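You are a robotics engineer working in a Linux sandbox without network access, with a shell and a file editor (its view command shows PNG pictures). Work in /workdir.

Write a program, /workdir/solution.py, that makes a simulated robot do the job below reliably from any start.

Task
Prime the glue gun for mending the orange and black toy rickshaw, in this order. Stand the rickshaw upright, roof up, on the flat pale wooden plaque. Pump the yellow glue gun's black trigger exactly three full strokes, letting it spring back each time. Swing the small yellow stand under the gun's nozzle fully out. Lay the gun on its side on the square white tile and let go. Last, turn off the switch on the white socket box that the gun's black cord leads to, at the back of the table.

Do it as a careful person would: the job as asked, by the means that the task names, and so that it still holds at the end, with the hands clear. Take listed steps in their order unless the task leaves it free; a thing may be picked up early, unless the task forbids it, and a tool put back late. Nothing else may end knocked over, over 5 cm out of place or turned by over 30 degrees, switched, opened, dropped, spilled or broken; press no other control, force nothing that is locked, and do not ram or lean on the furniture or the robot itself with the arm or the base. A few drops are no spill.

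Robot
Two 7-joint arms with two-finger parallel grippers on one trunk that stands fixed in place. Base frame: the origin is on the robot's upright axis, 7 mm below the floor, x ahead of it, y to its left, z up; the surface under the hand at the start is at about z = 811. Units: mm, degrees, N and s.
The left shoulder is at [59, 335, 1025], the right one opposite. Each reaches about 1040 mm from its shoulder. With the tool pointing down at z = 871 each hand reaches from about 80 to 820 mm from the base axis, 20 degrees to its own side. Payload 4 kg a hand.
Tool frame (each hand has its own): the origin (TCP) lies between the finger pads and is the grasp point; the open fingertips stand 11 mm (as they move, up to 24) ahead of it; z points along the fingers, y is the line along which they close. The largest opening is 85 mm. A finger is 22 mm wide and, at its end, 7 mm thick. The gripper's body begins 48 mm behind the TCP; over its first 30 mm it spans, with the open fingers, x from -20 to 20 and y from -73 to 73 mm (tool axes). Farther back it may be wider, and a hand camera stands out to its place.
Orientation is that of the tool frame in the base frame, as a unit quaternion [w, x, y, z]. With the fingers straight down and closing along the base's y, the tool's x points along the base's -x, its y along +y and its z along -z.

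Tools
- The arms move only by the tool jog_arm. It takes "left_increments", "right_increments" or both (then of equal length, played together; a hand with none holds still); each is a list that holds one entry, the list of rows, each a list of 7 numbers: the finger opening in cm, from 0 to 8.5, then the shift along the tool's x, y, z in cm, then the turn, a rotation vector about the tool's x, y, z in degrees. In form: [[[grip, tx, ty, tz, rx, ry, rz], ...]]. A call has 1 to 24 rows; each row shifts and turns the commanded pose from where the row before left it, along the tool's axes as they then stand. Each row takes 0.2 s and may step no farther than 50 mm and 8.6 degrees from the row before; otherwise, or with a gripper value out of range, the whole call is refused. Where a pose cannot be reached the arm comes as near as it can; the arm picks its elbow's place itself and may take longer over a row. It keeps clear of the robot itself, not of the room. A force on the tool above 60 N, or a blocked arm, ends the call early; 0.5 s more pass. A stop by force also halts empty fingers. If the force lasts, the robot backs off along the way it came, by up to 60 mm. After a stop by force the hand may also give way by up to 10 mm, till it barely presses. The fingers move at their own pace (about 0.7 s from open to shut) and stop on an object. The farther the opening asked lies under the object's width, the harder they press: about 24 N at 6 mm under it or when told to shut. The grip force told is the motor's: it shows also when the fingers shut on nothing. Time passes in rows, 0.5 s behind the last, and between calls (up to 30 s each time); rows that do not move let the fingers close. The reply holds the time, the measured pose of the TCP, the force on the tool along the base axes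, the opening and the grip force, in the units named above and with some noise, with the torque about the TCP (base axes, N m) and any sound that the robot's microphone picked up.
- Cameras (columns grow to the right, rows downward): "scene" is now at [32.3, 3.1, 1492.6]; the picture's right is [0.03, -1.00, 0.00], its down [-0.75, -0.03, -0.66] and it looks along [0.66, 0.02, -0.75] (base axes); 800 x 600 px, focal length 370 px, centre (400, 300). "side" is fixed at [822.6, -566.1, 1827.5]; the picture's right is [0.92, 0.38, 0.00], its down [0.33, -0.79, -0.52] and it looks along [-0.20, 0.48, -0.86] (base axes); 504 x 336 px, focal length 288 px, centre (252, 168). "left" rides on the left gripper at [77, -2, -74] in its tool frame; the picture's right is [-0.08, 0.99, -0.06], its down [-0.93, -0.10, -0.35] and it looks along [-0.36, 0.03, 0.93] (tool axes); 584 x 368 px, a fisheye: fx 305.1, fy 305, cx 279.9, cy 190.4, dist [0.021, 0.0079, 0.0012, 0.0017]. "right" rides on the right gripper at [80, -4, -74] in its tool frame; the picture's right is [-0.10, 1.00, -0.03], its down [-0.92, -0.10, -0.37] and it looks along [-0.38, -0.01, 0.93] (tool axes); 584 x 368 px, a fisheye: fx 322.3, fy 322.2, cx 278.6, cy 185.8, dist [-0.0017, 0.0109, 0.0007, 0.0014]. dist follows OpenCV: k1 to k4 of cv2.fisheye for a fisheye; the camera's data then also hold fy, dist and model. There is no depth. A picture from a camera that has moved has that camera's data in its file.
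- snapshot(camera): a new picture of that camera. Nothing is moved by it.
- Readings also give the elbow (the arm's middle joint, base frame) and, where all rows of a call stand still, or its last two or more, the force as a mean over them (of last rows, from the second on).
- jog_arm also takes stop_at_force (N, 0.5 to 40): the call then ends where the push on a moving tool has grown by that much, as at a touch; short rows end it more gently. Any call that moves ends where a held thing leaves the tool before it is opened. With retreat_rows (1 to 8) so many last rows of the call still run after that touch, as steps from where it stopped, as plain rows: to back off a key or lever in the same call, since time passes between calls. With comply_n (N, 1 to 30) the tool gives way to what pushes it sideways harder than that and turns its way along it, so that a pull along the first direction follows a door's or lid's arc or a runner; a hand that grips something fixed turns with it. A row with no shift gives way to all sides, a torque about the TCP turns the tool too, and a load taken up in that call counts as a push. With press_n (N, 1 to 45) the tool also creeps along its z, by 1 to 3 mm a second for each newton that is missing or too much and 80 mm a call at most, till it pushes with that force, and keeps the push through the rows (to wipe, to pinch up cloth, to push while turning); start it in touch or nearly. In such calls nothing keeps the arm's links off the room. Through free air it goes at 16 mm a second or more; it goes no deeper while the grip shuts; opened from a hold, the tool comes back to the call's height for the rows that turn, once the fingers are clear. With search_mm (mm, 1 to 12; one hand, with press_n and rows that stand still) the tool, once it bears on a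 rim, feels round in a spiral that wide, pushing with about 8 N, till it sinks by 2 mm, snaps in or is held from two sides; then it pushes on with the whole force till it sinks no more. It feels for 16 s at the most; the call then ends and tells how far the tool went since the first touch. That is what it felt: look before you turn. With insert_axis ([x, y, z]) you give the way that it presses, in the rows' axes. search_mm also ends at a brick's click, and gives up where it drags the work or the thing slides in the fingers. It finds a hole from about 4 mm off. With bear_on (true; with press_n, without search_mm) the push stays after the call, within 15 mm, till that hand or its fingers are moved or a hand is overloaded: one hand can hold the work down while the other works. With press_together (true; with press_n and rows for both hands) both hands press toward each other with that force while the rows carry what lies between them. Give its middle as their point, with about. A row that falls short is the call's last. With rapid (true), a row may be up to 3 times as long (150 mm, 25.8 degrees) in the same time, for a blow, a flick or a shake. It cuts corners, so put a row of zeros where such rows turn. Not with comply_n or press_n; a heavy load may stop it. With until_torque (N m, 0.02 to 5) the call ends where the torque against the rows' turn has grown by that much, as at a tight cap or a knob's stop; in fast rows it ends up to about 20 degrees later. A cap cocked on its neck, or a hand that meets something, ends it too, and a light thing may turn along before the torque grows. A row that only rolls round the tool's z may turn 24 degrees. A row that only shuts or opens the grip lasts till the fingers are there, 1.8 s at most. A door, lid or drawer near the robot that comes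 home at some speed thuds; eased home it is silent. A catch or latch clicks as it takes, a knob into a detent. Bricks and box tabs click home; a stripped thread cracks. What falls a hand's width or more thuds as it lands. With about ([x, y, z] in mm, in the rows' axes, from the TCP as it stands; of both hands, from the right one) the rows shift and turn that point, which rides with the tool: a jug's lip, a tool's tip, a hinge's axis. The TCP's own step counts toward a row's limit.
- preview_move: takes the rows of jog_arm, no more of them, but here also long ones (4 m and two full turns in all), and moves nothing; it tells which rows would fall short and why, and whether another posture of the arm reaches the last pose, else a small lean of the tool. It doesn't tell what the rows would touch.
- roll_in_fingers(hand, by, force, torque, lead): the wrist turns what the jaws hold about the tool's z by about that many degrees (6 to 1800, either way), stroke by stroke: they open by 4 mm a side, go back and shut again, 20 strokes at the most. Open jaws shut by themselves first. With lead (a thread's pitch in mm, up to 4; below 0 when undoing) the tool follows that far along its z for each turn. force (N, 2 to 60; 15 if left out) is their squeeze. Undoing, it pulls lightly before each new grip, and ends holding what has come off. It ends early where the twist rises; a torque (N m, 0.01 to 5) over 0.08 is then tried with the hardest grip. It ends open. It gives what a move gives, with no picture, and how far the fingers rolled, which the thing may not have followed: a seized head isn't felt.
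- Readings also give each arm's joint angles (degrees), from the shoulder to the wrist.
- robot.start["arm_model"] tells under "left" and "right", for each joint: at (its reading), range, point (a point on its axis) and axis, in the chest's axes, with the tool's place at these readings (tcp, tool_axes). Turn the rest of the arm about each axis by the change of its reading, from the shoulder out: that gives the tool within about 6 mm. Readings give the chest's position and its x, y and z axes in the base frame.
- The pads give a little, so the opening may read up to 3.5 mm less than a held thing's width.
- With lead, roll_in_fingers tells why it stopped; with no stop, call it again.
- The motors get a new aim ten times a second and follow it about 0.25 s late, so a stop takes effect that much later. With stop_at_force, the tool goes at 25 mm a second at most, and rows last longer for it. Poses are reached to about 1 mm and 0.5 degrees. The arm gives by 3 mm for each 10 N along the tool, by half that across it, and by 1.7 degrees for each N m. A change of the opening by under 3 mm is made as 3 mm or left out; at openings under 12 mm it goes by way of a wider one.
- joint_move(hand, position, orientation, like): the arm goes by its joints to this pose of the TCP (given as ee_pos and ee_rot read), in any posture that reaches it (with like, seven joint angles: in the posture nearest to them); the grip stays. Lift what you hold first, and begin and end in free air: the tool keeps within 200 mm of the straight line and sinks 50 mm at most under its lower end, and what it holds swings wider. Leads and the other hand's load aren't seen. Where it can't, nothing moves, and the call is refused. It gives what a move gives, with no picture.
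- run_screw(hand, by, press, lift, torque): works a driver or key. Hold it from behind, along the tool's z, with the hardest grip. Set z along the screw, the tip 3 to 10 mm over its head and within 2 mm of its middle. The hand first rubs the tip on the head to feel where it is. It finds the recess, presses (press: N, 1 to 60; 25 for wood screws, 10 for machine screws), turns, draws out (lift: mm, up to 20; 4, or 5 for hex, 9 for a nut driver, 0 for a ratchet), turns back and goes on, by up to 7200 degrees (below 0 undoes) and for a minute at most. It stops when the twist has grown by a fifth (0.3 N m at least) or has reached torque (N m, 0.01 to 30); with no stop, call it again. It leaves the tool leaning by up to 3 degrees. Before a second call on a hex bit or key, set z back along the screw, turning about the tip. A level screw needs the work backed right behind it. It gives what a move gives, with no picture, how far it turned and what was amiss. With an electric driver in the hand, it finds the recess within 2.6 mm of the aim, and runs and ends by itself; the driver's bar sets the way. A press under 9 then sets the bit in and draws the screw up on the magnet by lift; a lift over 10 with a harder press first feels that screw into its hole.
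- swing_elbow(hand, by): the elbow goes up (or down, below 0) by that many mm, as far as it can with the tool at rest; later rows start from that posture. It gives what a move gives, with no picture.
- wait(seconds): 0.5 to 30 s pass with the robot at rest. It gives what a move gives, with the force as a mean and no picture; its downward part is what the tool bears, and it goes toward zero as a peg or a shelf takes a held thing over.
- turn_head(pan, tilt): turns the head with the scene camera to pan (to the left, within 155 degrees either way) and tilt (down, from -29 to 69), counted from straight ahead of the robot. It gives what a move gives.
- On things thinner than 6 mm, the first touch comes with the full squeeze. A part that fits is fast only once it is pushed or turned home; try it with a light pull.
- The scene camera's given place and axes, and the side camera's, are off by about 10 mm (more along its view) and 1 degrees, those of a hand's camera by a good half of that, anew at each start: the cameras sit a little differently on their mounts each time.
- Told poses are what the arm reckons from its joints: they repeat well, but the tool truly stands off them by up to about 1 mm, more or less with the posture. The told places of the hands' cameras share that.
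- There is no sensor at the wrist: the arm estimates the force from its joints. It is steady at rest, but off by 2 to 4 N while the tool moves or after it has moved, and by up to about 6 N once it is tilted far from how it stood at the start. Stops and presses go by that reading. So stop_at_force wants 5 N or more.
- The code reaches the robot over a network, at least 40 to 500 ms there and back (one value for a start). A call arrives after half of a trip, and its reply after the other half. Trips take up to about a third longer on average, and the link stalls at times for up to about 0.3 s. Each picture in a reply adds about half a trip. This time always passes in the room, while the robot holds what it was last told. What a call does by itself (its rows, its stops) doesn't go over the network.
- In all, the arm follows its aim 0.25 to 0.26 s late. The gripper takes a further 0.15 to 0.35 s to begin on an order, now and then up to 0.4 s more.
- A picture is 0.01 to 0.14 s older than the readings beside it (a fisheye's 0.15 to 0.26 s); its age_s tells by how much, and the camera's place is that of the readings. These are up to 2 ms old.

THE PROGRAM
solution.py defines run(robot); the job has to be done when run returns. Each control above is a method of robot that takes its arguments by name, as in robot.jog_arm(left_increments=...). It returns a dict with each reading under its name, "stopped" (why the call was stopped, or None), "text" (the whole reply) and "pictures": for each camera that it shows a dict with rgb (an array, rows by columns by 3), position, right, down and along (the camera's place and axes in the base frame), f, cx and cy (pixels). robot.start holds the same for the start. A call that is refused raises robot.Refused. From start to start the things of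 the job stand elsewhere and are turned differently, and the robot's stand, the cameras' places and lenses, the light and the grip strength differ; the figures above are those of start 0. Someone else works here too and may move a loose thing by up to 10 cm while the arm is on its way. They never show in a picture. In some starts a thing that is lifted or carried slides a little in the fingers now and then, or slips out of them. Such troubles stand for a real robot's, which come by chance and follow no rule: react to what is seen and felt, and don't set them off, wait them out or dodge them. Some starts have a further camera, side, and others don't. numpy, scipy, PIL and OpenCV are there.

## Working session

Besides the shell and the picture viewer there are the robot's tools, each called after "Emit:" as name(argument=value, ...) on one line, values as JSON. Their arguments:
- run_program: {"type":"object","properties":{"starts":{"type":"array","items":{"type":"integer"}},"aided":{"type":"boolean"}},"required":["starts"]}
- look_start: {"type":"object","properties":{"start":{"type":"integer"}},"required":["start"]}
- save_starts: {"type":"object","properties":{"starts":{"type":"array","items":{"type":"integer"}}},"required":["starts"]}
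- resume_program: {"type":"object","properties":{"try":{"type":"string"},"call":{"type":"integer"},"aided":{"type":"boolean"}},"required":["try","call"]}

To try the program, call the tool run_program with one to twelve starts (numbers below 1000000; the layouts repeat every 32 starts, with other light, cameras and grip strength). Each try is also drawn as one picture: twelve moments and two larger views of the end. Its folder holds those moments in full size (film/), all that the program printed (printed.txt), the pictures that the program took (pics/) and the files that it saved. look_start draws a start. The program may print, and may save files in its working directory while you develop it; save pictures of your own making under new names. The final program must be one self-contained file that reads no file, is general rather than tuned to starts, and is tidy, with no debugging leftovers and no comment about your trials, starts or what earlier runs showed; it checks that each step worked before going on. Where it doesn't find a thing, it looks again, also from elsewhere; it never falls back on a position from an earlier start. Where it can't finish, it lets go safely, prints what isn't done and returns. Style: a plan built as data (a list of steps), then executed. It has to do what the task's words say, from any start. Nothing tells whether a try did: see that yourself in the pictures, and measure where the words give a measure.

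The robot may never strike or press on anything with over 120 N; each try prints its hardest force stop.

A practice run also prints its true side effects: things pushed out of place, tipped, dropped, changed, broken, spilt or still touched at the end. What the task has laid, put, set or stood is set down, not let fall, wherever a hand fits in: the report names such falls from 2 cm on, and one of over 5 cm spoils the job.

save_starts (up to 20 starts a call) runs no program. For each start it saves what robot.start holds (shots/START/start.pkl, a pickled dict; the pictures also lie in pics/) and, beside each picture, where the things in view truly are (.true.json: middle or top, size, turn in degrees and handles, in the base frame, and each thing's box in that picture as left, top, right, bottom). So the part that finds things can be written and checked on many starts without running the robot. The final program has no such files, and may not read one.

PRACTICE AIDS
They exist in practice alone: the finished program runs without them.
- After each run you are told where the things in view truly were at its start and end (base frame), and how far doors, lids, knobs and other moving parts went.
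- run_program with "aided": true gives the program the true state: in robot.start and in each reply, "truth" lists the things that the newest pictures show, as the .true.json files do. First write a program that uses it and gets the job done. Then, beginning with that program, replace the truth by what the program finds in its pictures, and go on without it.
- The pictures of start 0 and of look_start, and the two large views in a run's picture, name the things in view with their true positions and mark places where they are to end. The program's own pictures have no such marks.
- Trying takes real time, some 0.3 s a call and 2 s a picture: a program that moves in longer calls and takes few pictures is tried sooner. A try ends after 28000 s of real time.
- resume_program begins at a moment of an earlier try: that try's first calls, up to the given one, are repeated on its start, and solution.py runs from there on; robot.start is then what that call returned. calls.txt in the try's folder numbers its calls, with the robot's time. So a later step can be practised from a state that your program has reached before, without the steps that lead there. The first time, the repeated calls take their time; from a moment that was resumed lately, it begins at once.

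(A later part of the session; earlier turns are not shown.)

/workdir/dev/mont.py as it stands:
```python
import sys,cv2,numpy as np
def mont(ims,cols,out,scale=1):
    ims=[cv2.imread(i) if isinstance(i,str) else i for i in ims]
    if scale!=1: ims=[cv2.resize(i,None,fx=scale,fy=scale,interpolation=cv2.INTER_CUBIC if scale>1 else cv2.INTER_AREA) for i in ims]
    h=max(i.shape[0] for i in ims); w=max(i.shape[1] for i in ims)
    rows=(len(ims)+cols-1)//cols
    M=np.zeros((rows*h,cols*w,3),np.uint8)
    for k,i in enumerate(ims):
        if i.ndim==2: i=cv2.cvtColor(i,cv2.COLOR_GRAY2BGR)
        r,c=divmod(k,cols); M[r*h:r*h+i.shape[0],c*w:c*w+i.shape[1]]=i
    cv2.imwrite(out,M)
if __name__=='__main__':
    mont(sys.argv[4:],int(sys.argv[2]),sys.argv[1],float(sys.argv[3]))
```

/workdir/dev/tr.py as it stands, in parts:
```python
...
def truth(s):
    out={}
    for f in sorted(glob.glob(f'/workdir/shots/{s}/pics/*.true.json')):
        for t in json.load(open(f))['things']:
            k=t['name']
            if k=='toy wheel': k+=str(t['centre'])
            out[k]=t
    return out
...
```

View /tmp/m.png

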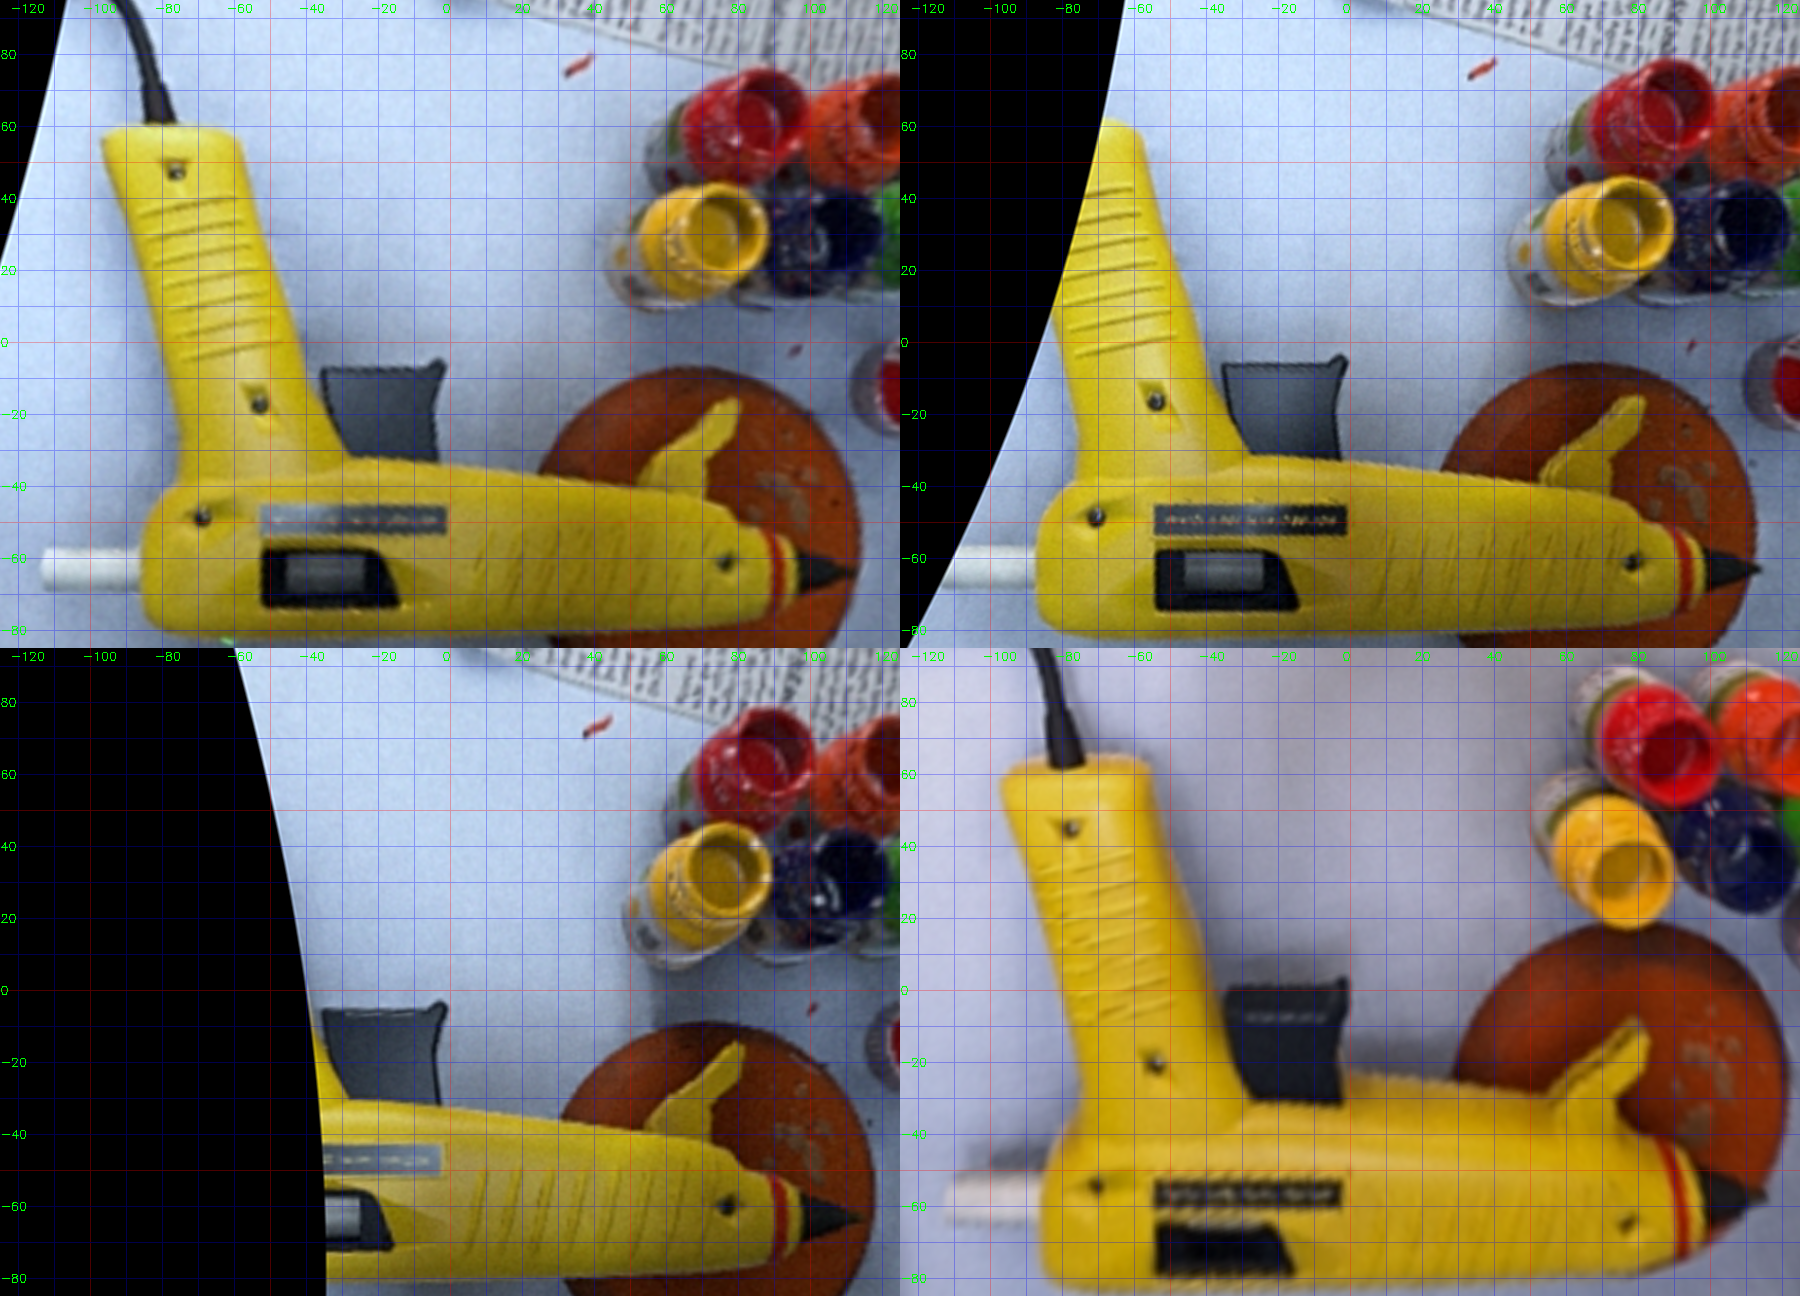

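```bash
cd /workdir && cat > dev/base1.py <<'E'
import numpy as np, cv2, pickle, time
from scipy.spatial.transform import Rotation as Rot
def quat_R(q): return Rot.from_quat([q[1],q[2],q[3],q[0]]).as_matrix()
def rot(v): return Rot.from_rotvec(v,degrees=True).as_matrix()
def rotvec(R): return Rot.from_matrix(R).as_rotvec(degrees=True)
def Rz(d): return rot([0,0,d])
def unit(v): v=np.array(v,float); return v/np.linalg.norm(v)
def wrap(a): return (a+180)%360-180
def azim(v): return np.degrees(np.arctan2(v[1],v[0]))
def dirv(a): return np.array([np.cos(np.radians(a)),np.sin(np.radians(a)),0])
UP=np.array([0,0,1.]); FLIP=np.diag([1.,-1,-1])
SH={'left':np.array([60,335,1025.]),'right':np.array([60,-335,1025.])}
def lean_vec(a):
    ax=np.cross(-UP,a); s=np.linalg.norm(ax)
    return ax/max(s,1e-9)*np.degrees(np.arctan2(s,-a[2]))
def tool(psi,lean=0,az=0): return rot(np.cross(-UP,dirv(az))*lean)@Rz(psi)@FLIP
def split(R):
    l=lean_vec(R[:,2]); return azim((rot(-l)@R)[:,0]),l
def reach(h,p,R): return np.linalg.norm(p-310*R[:,2]-SH[h])
class B:
    def __init__(s,robot):
        s.r=robot; s.last=robot.start; s.grip={h:min(85,s.last[h+'_width']) for h in('left','right')}; s.n=0; s.truth={}
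        s.tr(robot.start)
    def tr(s,r):
        for t in r.get('truth') or []: s.truth[t['name']]=t
    def pose(s,h): return np.array(s.last[h+'_ee_pos'],float),quat_R(s.last[h+'_ee_rot'])
    def move(s,h,p=None,R=None,grip=None,step=40,ang=8,still=0,tag='',**kw):
        p0,R0=s.pose(h); p=p0 if p is None else np.array(p,float)
        if R is None: R=R0
        if grip is not None: s.grip[h]=grip
        a0,l0=split(R0); a1,l1=split(R)
        q7=s.last[h+'_joint angles'][6]*(-1 if h=='left' else 1)
        m=azim(p0-SH[h])+q7; a0=m+wrap(a0-m)
        m=azim(p-SH[h]); a1=a0+wrap(a1-a0) if abs(wrap(a1-a0))<5 else m+wrap(a1-m)
        n=max(1,int(np.ceil(max(np.linalg.norm(p-p0)/step,(abs(a1-a0)+np.linalg.norm(l1-l0))/ang))))
        rows=[];Rc=R0
        for i in range(1,n+1):
            Rn=rot(l0+(l1-l0)*i/n)@Rz(a0+(a1-a0)*i/n)@FLIP
            rows.append([s.grip[h]/10,*(Rc.T@(p-p0)/n/10),*rotvec(Rc.T@Rn)]); Rc=Rn
        rows+=[[s.grip[h]/10,0,0,0,0,0,0]]*still
        for i in range(0,len(rows),24):
            s.last=s.r.jog_arm(**{h+'_increments':[[[round(float(x),5) for x in r] for r in rows[i:i+24]]]},**kw)
            if s.last['stopped']: print('STOP',s.last['stopped']); break
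        q,Q=s.pose(h)
        ex=[l for l in s.last['text'].split('\n') if not l.startswith(('left_','right_','chest','head','time','left joints','right joints'))]
        print(tag,h,p.round(1),'err',(q-p).round(1),round(np.linalg.norm(rotvec(Q.T@R)),1),'F',s.last[h+'_ft_force'],'w',s.last[h+'_width'],s.last[h+'_grip_force'],'t',s.last['time'],'reach',round(reach(h,p,R)),[round(x) for x in s.last[h+'_joint angles']],ex or '')
        return s.last
    def snap(s,c):
        r=s.r.snapshot(camera=c); s.tr(r); return r['pictures'][c]
    def gun(s):
        T=s.truth; g=T['glue gun']
        ex=unit(-np.array(T['glue gun trigger']['axis'])); ez=np.array(T['glue gun stand']['axis']); ez=unit(ez-ex*(ex@ez))
        return np.array(g['centre']),np.c_[ex,np.cross(ez,ex),ez],g['size'][0]/223
E
cat dev/base1.py > solution.py; cat >> solution.py <<'E'
def run(robot):
    b=B(robot); print(cv2.__version__,hasattr(cv2,'SIFT_create'))
    c,G,k=b.gun()
    b.move('right',[450,-400,1100],tool(0,20,0))
    R=G@Rz(-90)@FLIP
    p=c+G@np.array([-39.5,-17,0])*k
    b.move('left',p+[0,0,150],R); b.snap('left')
    b.move('left',p-R[:,2]*50,R); b.move('left',p-R[:,2]*50,R);  b.move('left',p-R[:,2]*50,R); b.snap('left')
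    p=p-R[:,2]*2
    b.move('left',p,R,stop_at_force=8); b.snap('left')
    print(b.truth['glue gun'],b.truth['glue gun trigger'])
    for w in (78,74,70,66,62,58,54,40,85,0,85):
        b.move('left',grip=w,still=2); b.snap('left'); print(w,b.truth['glue gun'],b.truth['glue gun trigger']['now'])
    b.move('left',p-R[:,2]*100,R)
    sw=b.truth['socket switch']; s=np.array(sw['centre'])
    b.move('right',s+[-170,0,200],tool(0,35,0)); b.snap('right')
    b.move('right',s+[-90,0,110],tool(0,45,0)); b.snap('right')
    b.move('right',s+[-45,0,45],tool(0,48,0),grip=0); b.snap('right')
    b.move('right',s+[-45,50,45],tool(0,48,0),grip=0); b.snap('right')
    R=tool(0,48,0); tip=s+[-8,0,0]
    b.move('right',tip+[0,0,25]-R@[-10,0,23],R); b.snap('right')
    for z in (10,6,4,2,0,-2,-4):
        r=b.move('right',tip+[0,0,z]-R@[-10,0,23],R,stop_at_force=10,still=2); b.snap('right'); print(b.truth['socket switch'])
        if r['stopped'] or b.truth['socket switch']['now']<0: break
    b.move('right',s+[-45,0,45],R); b.snap('right')
E
```

```text
(no output)
```

Emit:
run_program(starts=[0], aided=true)

```text
start 0: the program ran to its end; ended at 67 s after 59 calls; force stops 0; side effects: gun trigger was not taken as far as it goes; picture: runs/004_start0/film.png
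truly, at the start (base frame, mm): toy rickshaw middle [487.0, 342.0, 843.0], turned -59.0 degrees; wooden plaque middle [352.0, 324.0, 817.0], turned 94.0 degrees; glue gun trigger middle [606.0, 36.0, 833.0], slid to -0.0 (shut 0.0, open 15.0); glue gun stand middle [689.0, 42.0, 843.0], turned to 0.0 degrees (shut 0.0, open 80.0); glue gun middle [620.0, 55.0, 834.0], turned 14.0 degrees; ceramic tile middle [315.0, -137.0, 815.0], turned -40.0 degrees; socket switch middle [973.0, -398.0, 864.0], turned to 10.0 degrees (shut -10.0, open 10.0); rear axle middle [583.0, -174.0, 824.0], turned to 0.0 degrees (shut 0.0, open 360.0); toy truck middle [595.0, -209.0, 838.0], turned -72.0 degrees; toy wheel middle [448.0, 360.0, 820.0], turned -70.0 degrees; front axle middle [606.0, -242.0, 824.0], turned to 0.0 degrees (shut 0.0, open 360.0); glue gun cord middle [621.0, -250.0, 818.0]; red paint jar middle [684.0, 137.0, 831.0], turned -112.0 degrees; yellow paint jar middle [679.0, 104.0, 831.0], turned -144.0 degrees; toy wheel middle [670.0, 249.0, 814.0], turned -84.0 degrees; toy wheel middle [681.0, 268.0, 814.0], turned -59.0 degrees
truly, at the end (base frame, mm): toy rickshaw middle [487.0, 342.0, 843.0], turned -59.0 degrees; wooden plaque middle [352.0, 324.0, 817.0], turned 94.0 degrees; glue gun trigger middle [606.0, 37.0, 831.0], slid to -0.0 (shut 0.0, open 15.0); glue gun stand middle [689.0, 42.0, 840.0], turned to 0.0 degrees (shut 0.0, open 80.0); glue gun middle [620.0, 56.0, 833.0], turned 13.0 degrees; ceramic tile middle [315.0, -137.0, 815.0], turned -40.0 degrees; socket switch middle [973.0, -398.0, 864.0], turned to 10.0 degrees (shut -10.0, open 10.0); glue gun plug middle [955.0, -317.0, 862.0], turned -84.0 degrees; yellow paint jar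 middle [679.0, 104.0, 831.0], turned -144.0 degrees; bead jar middle [1093.0, -434.0, 853.0], turned -106.0 degrees; red paint jar middle [684.0, 137.0, 831.0], turned -112.0 degrees; blue paint jar middle [713.0, 113.0, 831.0], turned -154.0 degrees; clay saucer middle [732.0, 26.0, 818.0], turned -82.0 degrees; orange paint jar middle [719.0, 147.0, 831.0], turned -119.0 degrees; craft stick middle [1029.0, -232.0, 812.0], turned -69.0 degrees; green paint jar middle [744.0, 124.0, 831.0], turned -146.0 degrees
truly, parts that move: glue gun trigger slides from 0 (shut) to 15 (open) mm: -0 at the start, -0 to 14.8 on the way, -0 at the end; glue gun stand turns from 0 (shut) to 80 (open) degrees: 0 at the start, 0 to 0 on the way, 0 at the end; socket switch turns from -10 (shut) to 10 (open) degrees: 10 at the start, 9.4 to 10 on the way, 10 at the end; rear axle turns from 0 (shut) to 360 (open) degrees: 0 at the start, 0 to 0 on the way, 0 at the end; front axle turns from 0 (shut) to 360 (open) degrees: 0 at the start, 0 to 0 on the way, 0 at the end
ch 672 [-6, 63, 0, 48, -11, 22, 15] 
{'name': 'socket switch', 'centre': [973.0, -398.0, 864.0], 'moves': 'turns', 'axis': [-0.11, 0.99, 0.0], 'pivot': [972.0, -398.0, 861.0], 'now': 10.0, 'shut_open': [-10.0, 10.0]}
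 right [ 954.6 -398.   892.8] err [1.  0.1 1.9] 0.7 F [-0.4, 3.2, 5.5] w 0.0 19.8 t 55.3 reach 671 [-6, 63, -1, 49, -11, 20, 15] 
{'name': 'socket switch', 'centre': [973.0, -398.0, 864.0], 'moves': 'turns', 'axis': [-0.11, 0.99, 0.0], 'pivot': [972.0, -398.0, 861.0], 'now': 9.9, 'shut_open': [-10.0, 10.0]}
 right [ 954.6 -398.   890.8] err [0.9 0.1 4. ] 0.5 F [1.7, 3.1, 7.7] w 0.0 13.9 t 56.9 reach 671 [-6, 63, 0, 48, -11, 21, 14] 
{'name': 'socket switch', 'centre': [973.0, -398.0, 864.0], 'moves': 'turns', 'axis': [-0.11, 0.99, 0.0], 'pivot': [972.0, -398.0, 861.0], 'now': 9.7, 'shut_open': [-10.0, 10.0]}
 right [ 954.6 -398.   888.8] err [0.9 0.  5.9] 0.4 F [0.9, 3.0, 11.8] w 0.0 13.7 t 58.5 reach 671 [-6, 63, -1, 48, -11, 21, 15] 
{'name': 'socket switch', 'centre': [973.0, -398.0, 864.0], 'moves': 'turns', 'axis': [-0.11, 0.99, 0.0], 'pivot': [972.0, -398.0, 861.0], 'now': 9.6, 'shut_open': [-10.0, 10.0]}
 right [ 954.6 -398.   886.8] err [ 0.7 -0.1  7.8] 0.6 F [-0.9, 3.1, 17.0] w 0.0 13.7 t 60.3 reach 671 [-7, 63, -1, 49, -11, 20, 15] 
{'name': 'socket switch', 'centre': [973.0, -398.0, 864.0], 'moves': 'turns', 'axis': [-0.11, 0.99, 0.0], 'pivot': [972.0, -398.0, 861.0], 'now': 9.5, 'shut_open': [-10.0, 10.0]}
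 right [ 954.6 -398.   884.8] err [0.7 0.1 9.8] 0.7 F [-3.9, 3.3, 24.6] w 0.0 14.5 t 62.0 reach 671 [-6, 63, -1, 49, -11, 20, 15] 
{'name': 'socket switch', 'centre': [973.0, -398.0, 864.0], 'moves': 'turns', 'axis': [-0.11, 0.99, 0.0], 'pivot': [972.0, -398.0, 861.0], 'now': 9.4, 'shut_open': [-10.0, 10.0]}
STOP stopped in row 3 (right hand): the arm was blocked (hand on something outside); the commanded pose is now the measured one
 right [ 954.6 -398.   882.8] err [ 1.2 -0.2 11.9] 0.8 F [-1.5, 2.2, 5.2] w 0.0 19.5 t 64.4 reach 670 [-7, 63, -2, 49, -11, 20, 15] ['stops so far: 1', 'stopped in row 3 (right hand): the arm was blocked (hand on something outside); the commanded pose is now the measured one']
{'name': 'socket switch', 'centre': [973.0, -398.0, 864.0], 'moves': 'turns', 'axis': [-0.11, 0.99, 0.0], 'pivot': [972.0, -398.0, 861.0], 'now': 10.0, 'shut_open': [-10.0, 10.0]}
 right [ 928. -398.  909.] err [ 0.3  0.1 -0.2] 0.4 F [-0.8, 0.5, 1.7] w 0.0 19.2 t 66.4 reach 647 [-7, 58, -2, 56, -11, 18, 16] ['stops so far: 1']
```

```bash
cd /workdir; ls runs; ls runs/*4_start0/pics | grep png | tr '\n' ' '
```

```text
003_start0
004_start0
000_left.png 000_right.png 000_scene.png 000_side.png 005_left.png 010_left.png 012_left.png 015_left.png 017_left.png 019_left.png 022_left.png 024_left.png 026_left.png 028_left.png 031_left.png 033_left.png 036_left.png 038_left.png 042_right.png 044_right.png 046_right.png 049_right.png 051_right.png 053_right.png 056_right.png 058_right.png 060_right.png 062_right.png 065_right.png 067_right.png 070_right.png 
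```

```bash
cd /workdir/runs/004_start0; sed "s/'name': //; s/'size': \[223.0, 153.0, 33.0\], //" printed.txt | cut -c1-170 | head -38; cd pics; python3 /workdir/dev/mont.py /tmp/m.png 3 1 012_left.png 019_left.png 031_left.png 042_right.png 044_right.png 046_right.png 051_right.png 056_right.png 065_right.png
```

```text
4.12.0 True
 right [ 450. -400. 1100.] err [0.1 0.1 1.2] 0.1 F [-1.0, 1.2, 1.2] w 85.2 0.0 t 6.6 reach 468 [-9, -2, 4, 102, -5, 61, 16] 
 left [586.   29.1 979.8] err [ 0.8  0.4 -0.6] 0.2 F [0.0, 0.2, 1.1] w 85.2 0.0 t 10.2 reach 633 [24, 41, -17, 62, 16, 74, 36] 
 left [579.8  29.  879.4] err [-0.7 -0.1 -0.1] 0.2 F [0.1, 1.8, -0.3] w 85.2 0.0 t 11.8 reach 593 [24, 44, -16, 74, 18, 58, 33] 
 left [579.8  29.  879.4] err [0.3 0.2 0.1] 0.2 F [0.9, 1.3, -0.2] w 85.2 0.1 t 12.7 reach 593 [24, 45, -16, 74, 18, 58, 33] 
 left [579.8  29.  879.4] err [ 0.4 -0.2  0.5] 0.3 F [0.2, 1.4, 0.3] w 85.2 0.0 t 13.6 reach 593 [24, 45, -16, 73, 18, 59, 33] 
 left [585.7  29.1 831.8] err [-0.8  0.3 -1. ] 0.2 F [1.4, -2.5, 1.4] w 85.2 0.1 t 16.6 reach 587 [24, 48, -15, 76, 19, 52, 32] 
{'glue gun', 'centre': [620.0, 55.0, 834.0], 'yaw': 14.0, 'tilt': 7, 'foot_top_z': [803.0, 866.0]} {'name': 'glue gun trigger', 'centre': [606.0, 36.0, 833.0], 'handles':
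 left [584.9  29.4 830.8] err [-0.1 -0.1  0.5] 0.1 F [1.5, -2.4, 1.4] w 78.4 0.0 t 18.6 reach 586 [24, 48, -15, 76, 19, 52, 32] 
78 {'glue gun', 'centre': [620.0, 55.0, 834.0], 'yaw': 14.0, 'tilt': 7, 'foot_top_z': [803.0, 866.0]} -0.0
 left [584.8  29.3 831.3] err [-0.1  0.2  0.2] 0.2 F [1.2, -3.1, 1.9] w 75.2 1.7 t 20.2 reach 586 [24, 48, -15, 76, 19, 52, 32] 
74 {'glue gun', 'centre': [620.0, 55.0, 834.0], 'yaw': 14.0, 'tilt': 7, 'foot_top_z': [803.0, 866.0]} 0.3
STOP stopped in row 3 (left hand): the held thing left the tool; the commanded pose is now the measured one
 left [584.7  29.5 831.5] err [ 0.8 -1.1  0.7] 0.5 F [1.7, -0.6, 2.2] w 71.6 3.4 t 22.9 reach 586 [24, 48, -15, 76, 19, 52, 32] ['stopped in row 3 (left hand): the held t
70 {'glue gun', 'centre': [623.0, 55.0, 834.0], 'yaw': 13.0, 'tilt': 7, 'foot_top_z': [803.0, 865.0]} 3.8
 left [585.5  28.4 832.2] err [-0.2  0.   0.2] 0.2 F [-0.4, -1.8, 2.9] w 68.4 13.9 t 25.3 reach 586 [24, 48, -14, 75, 19, 53, 32] 
66 {'glue gun', 'centre': [625.0, 56.0, 834.0], 'yaw': 13.0, 'tilt': 6, 'foot_top_z': [803.0, 865.0]} 7.2
 left [585.3  28.4 832.4] err [-0.6 -0.1  0.5] 0.4 F [-1.0, -0.9, 3.0] w 64.0 14.7 t 26.9 reach 587 [24, 48, -15, 75, 19, 53, 32] ['heard: click']
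62 {'glue gun', 'centre': [626.0, 56.0, 834.0], 'yaw': 13.0, 'tilt': 7, 'foot_top_z': [803.0, 865.0]} 11.5
 left [584.7  28.3 832.9] err [ 0.1 -0.1  0.3] 0.0 F [-1.7, -0.5, 4.3] w 62.4 16.1 t 28.6 reach 588 [24, 48, -15, 75, 19, 53, 32] 
58 {'glue gun', 'centre': [627.0, 55.0, 834.0], 'yaw': 13.0, 'tilt': 7, 'foot_top_z': [803.0, 865.0]} 12.9
 left [584.8  28.2 833.2] err [ 0.3 -0.4  0.5] 0.1 F [-2.0, 0.1, 5.1] w 60.4 18.9 t 30.2 reach 588 [24, 48, -15, 75, 19, 53, 32] 
54 {'glue gun', 'centre': [628.0, 55.0, 834.0], 'yaw': 12.0, 'tilt': 7, 'foot_top_z': [803.0, 865.0]} 14.8
 left [585.1  27.8 833.7] err [0.4 0.  0. ] 0.0 F [-2.0, 0.7, 5.9] w 60.4 19.8 t 31.8 reach 588 [24, 48, -15, 75, 19, 53, 32] 
40 {'glue gun', 'centre': [628.0, 55.0, 834.0], 'yaw': 13.0, 'tilt': 7, 'foot_top_z': [803.0, 865.0]} 14.8
 left [585.5  27.8 833.7] err [0.2 0.4 0.1] 0.2 F [0.6, 1.3, 2.5] w 85.2 0.0 t 34.4 reach 589 [24, 48, -15, 75, 19, 53, 32] 
85 {'glue gun', 'centre': [620.0, 56.0, 833.0], 'yaw': 14.0, 'tilt': 6, 'foot_top_z': [804.0, 863.0]} -0.0
 left [585.7  28.2 833.8] err [ 0.1 -0.5 -0.1] 0.2 F [-0.2, 0.8, 1.7] w 64.3 20.7 t 37.4 reach 589 [24, 48, -14, 75, 19, 53, 32] ['heard: click']
0 {'glue gun', 'centre': [627.0, 55.0, 833.0], 'yaw': 12.0, 'tilt': 6, 'foot_top_z': [804.0, 863.0]} 11.5
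 left [585.8  27.7 833.7] err [-0.3  0.1  0. ] 0.1 F [0.2, 1.2, 0.1] w 85.2 0.2 t 39.4 reach 589 [24, 48, -14, 75, 19, 53, 32] 
85 {'glue gun', 'centre': [620.0, 56.0, 833.0], 'yaw': 13.0, 'tilt': 6, 'foot_top_z': [804.0, 862.0]} -0.0
 left [573.4  29.  931. ] err [-1.   2.1 -1.2] 0.6 F [1.6, -1.0, 0.2] w 85.2 0.0 t 41.0 reach 605 [23, 40, -17, 72, 16, 64, 34] 
 right [ 803. -398. 1064.] err [ 0.  -0.5  1. ] 0.2 F [-0.4, 1.5, 1.0] w 85.2 0.0 t 44.3 reach 640 [-6, 38, 3, 60, -8, 48, 11] 
 right [ 883. -398.  974.] err [ 0.5  0.1 -2.1] 0.4 F [-0.1, 1.1, 1.4] w 85.2 0.1 t 46.9 reach 630 [-7, 49, 0, 62, -11, 25, 14] 
 right [ 928. -398.  909.] err [ 0.3 -0.3  0.6] 0.3 F [-1.1, 1.8, 1.8] w 0.0 19.5 t 48.8 reach 647 [-7, 58, -2, 57, -11, 18, 16] 
 right [ 928. -348.  909.] err [-0.5 -0.4  0.2] 0.4 F [0.2, 2.4, 1.5] w 0.0 19.3 t 50.2 reach 644 [0, 57, 4, 58, -11, 17, 10] 
 right [ 954.6 -398.   911.8] err [ 1.   0.4 -0.2] 0.5 F [-0.9, 1.9, 2.7] w 0.0 19.5 t 51.6 reach 674 [-6, 62, -1, 46, -11, 24, 15] 
 right [ 954.6 -398.   896.8] err [-0.5  0.3 -0.1] 0.2 F [-1.0, 2.1, 2.3] w 0.0 19.3 t 53.7 reach 672 [-6, 63, 0, 48, -11, 22, 15] 
```

View /tmp/m.png

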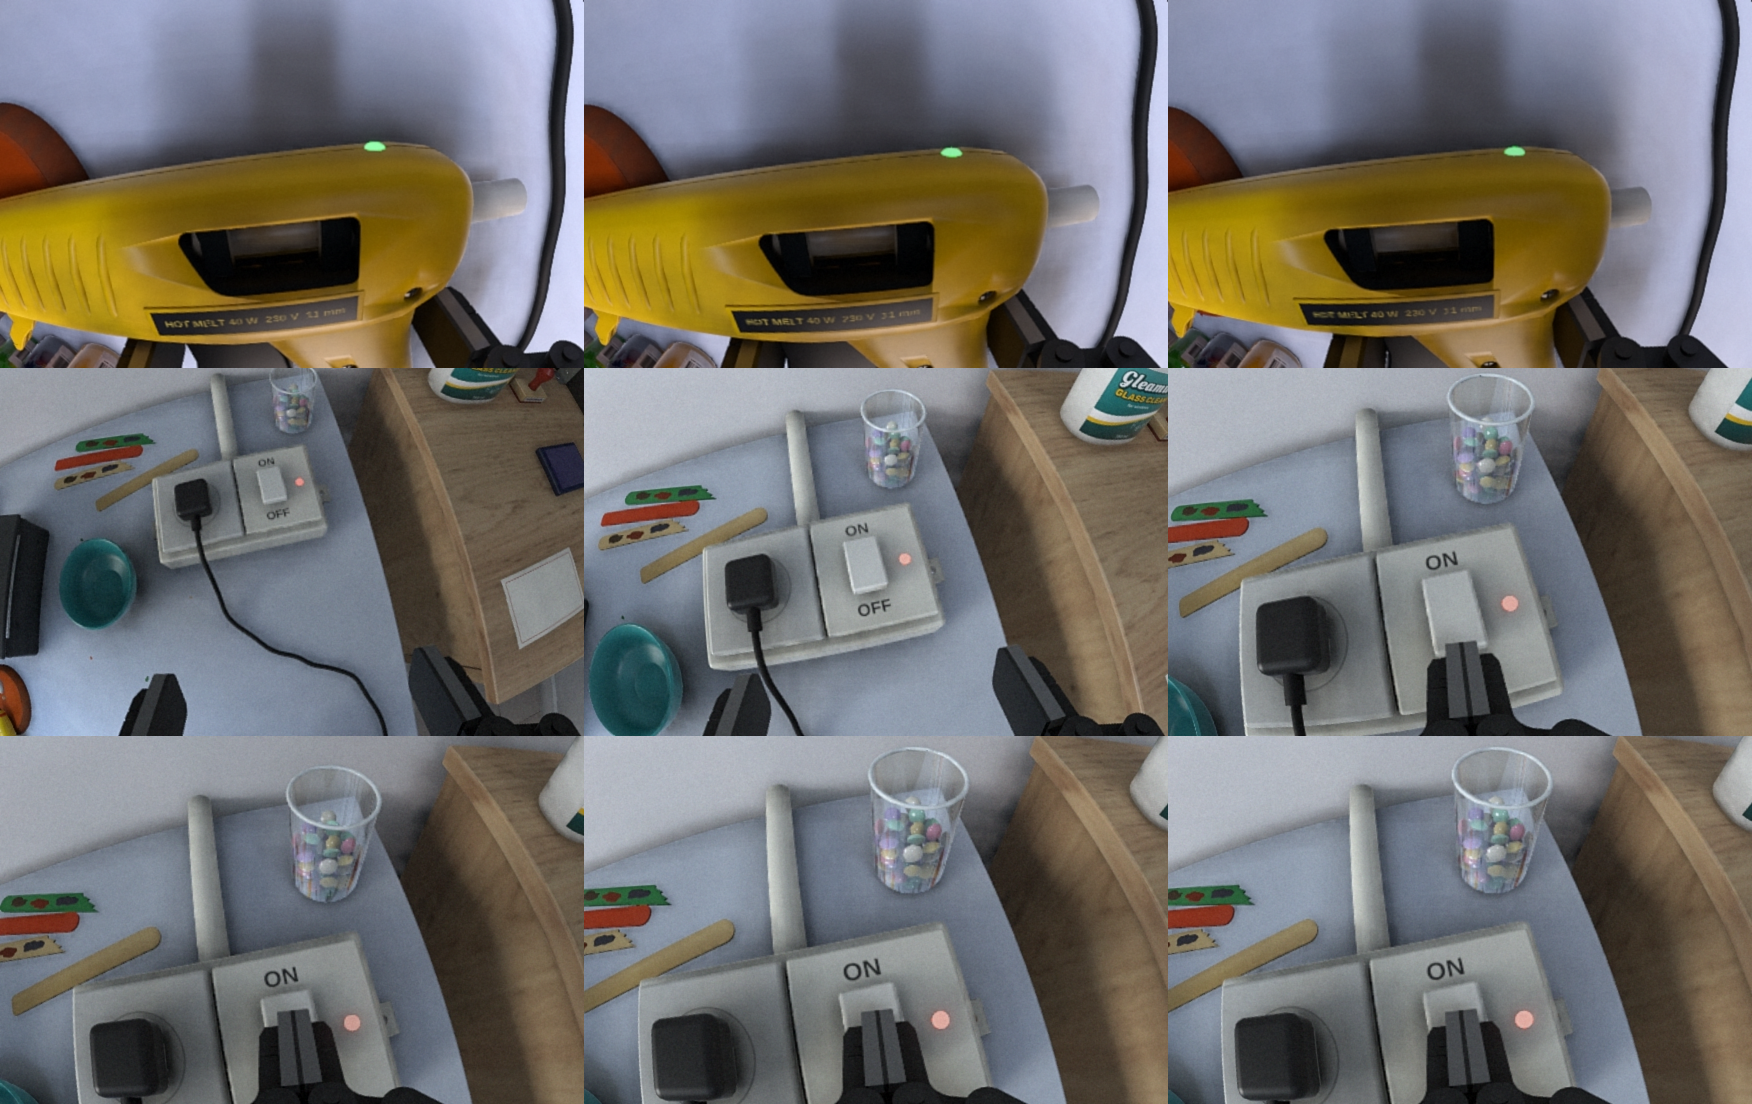

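```bash
cd /workdir && python3 - <<'E'
s=open('dev/base1.py').read()
s=s.replace("        q,Q=s.pose(h)\n","        q,Q=s.pose(h); s.tr(s.last)\n        if tag is None: return s.last\n")
s+='''
    def rows(s,h,rows,**kw):
        s.last=s.r.jog_arm(**{h+'_increments':[[[round(float(x),5) for x in r] for r in rows]]},**kw); s.tr(s.last); s.grip[h]=rows[-1][0]*10
        return s.last
    def info(s,h,tag):
        T=s.truth; r=s.last
        ex=[l for l in r['text'].split('\\n') if not l.startswith(('left_','right_','chest','head','time','left joints','right joints','stops so'))]
        print(tag,'t',r['time'],'w',r[h+'_width'],r[h+'_grip_force'],'F',r[h+'_ft_force'],'trig',T['glue gun trigger']['now'],'stand',T['glue gun stand']['now'],'gun',T['glue gun']['centre'],T['glue gun']['yaw'],T['glue gun']['tilt'],ex or '')
def tipz(w): return 11+np.sqrt(57.15**2-(w/2-4.9)**2)-43.04
'''
open('dev/base1.py','w').write(s)
E
cat dev/base1.py > solution.py; cat >> solution.py <<'E'
def run(robot):
    b=B(robot)
    c,G,k=b.gun(); print('k',k,b.truth['glue gun trigger']['shut_open'])
    b.move('right',[450,-400,1100],tool(0,20,0),tag=None)
    R=G@Rz(-90)@FLIP
    p=c+G@np.array([-39,-16,0])*k
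    b.move('left',p+[0,0,150],R,tag=None); b.snap('left'); b.snap('scene')
    b.move('left',p-R[:,2]*50,R,tag=None)
    p=p-R[:,2]*5
    b.move('left',p,R,stop_at_force=8,tag=None); b.info('left','down')
    def ramp(w0,w1,n):
        ws=np.linspace(w0,w1,n+1)
        return [[w/10,0,(v-w)/20,(tipz(v)-tipz(w))/10,0,0,0] for v,w in zip(ws,ws[1:])]
    w0,w1=77*k,60.5*k
    b.rows('left',[[w0/10,0,0,0,0,0,0]]); b.info('left','near')
    for i in range(3):
        if i==0:
            ws=np.linspace(w0,w1,5)
            for v,w in zip(ws,ws[1:]): b.rows('left',ramp(v,w,1)); b.info('left','  step %.1f'%w)
        else: b.rows('left',ramp(w0,w1,4 if i==1 else 1)); b.info('left','ramp')
        b.rows('left',[[3,0,0,0,0,0,0]]); b.info('left','hard')
        for j in range(2): b.last=robot.wait(seconds=1); b.tr(b.last); b.info('left','  wait')
        b.rows('left',ramp(w1,w0,4)); b.info('left','open')
    b.move('left',p-R[:,2]*100,R,grip=85,tag=None)
    sw=b.truth['socket switch']; s=np.array(sw['centre']); S=Rz(azim(sw['axis'])-90)
    R=tool(azim(S[:,0]),40,0)
    b.move('right',s+[-170,0,200],R,tag=None)
    tip=s+S@[-14*k,0,7*k]-R@[-11,0,24]
    b.move('right',tip+[0,0,20],R,grip=0); b.snap('right')
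    b.move('right',tip+[0,0,-3],R,stop_at_force=5,step=1); print(b.truth['socket switch']['now'],'dz',b.pose('right')[0]-tip)
    for z in range(4):
        if b.truth['socket switch']['now']<0: break
        r=b.move('right',b.pose('right')[0]+S@[-2,0,-3],R,stop_at_force=15,still=2); print(b.truth['socket switch']['now'])
    b.move('right',tip+[0,0,30],R,tag=None); b.snap('right')
E
```

```text
(no output)
```

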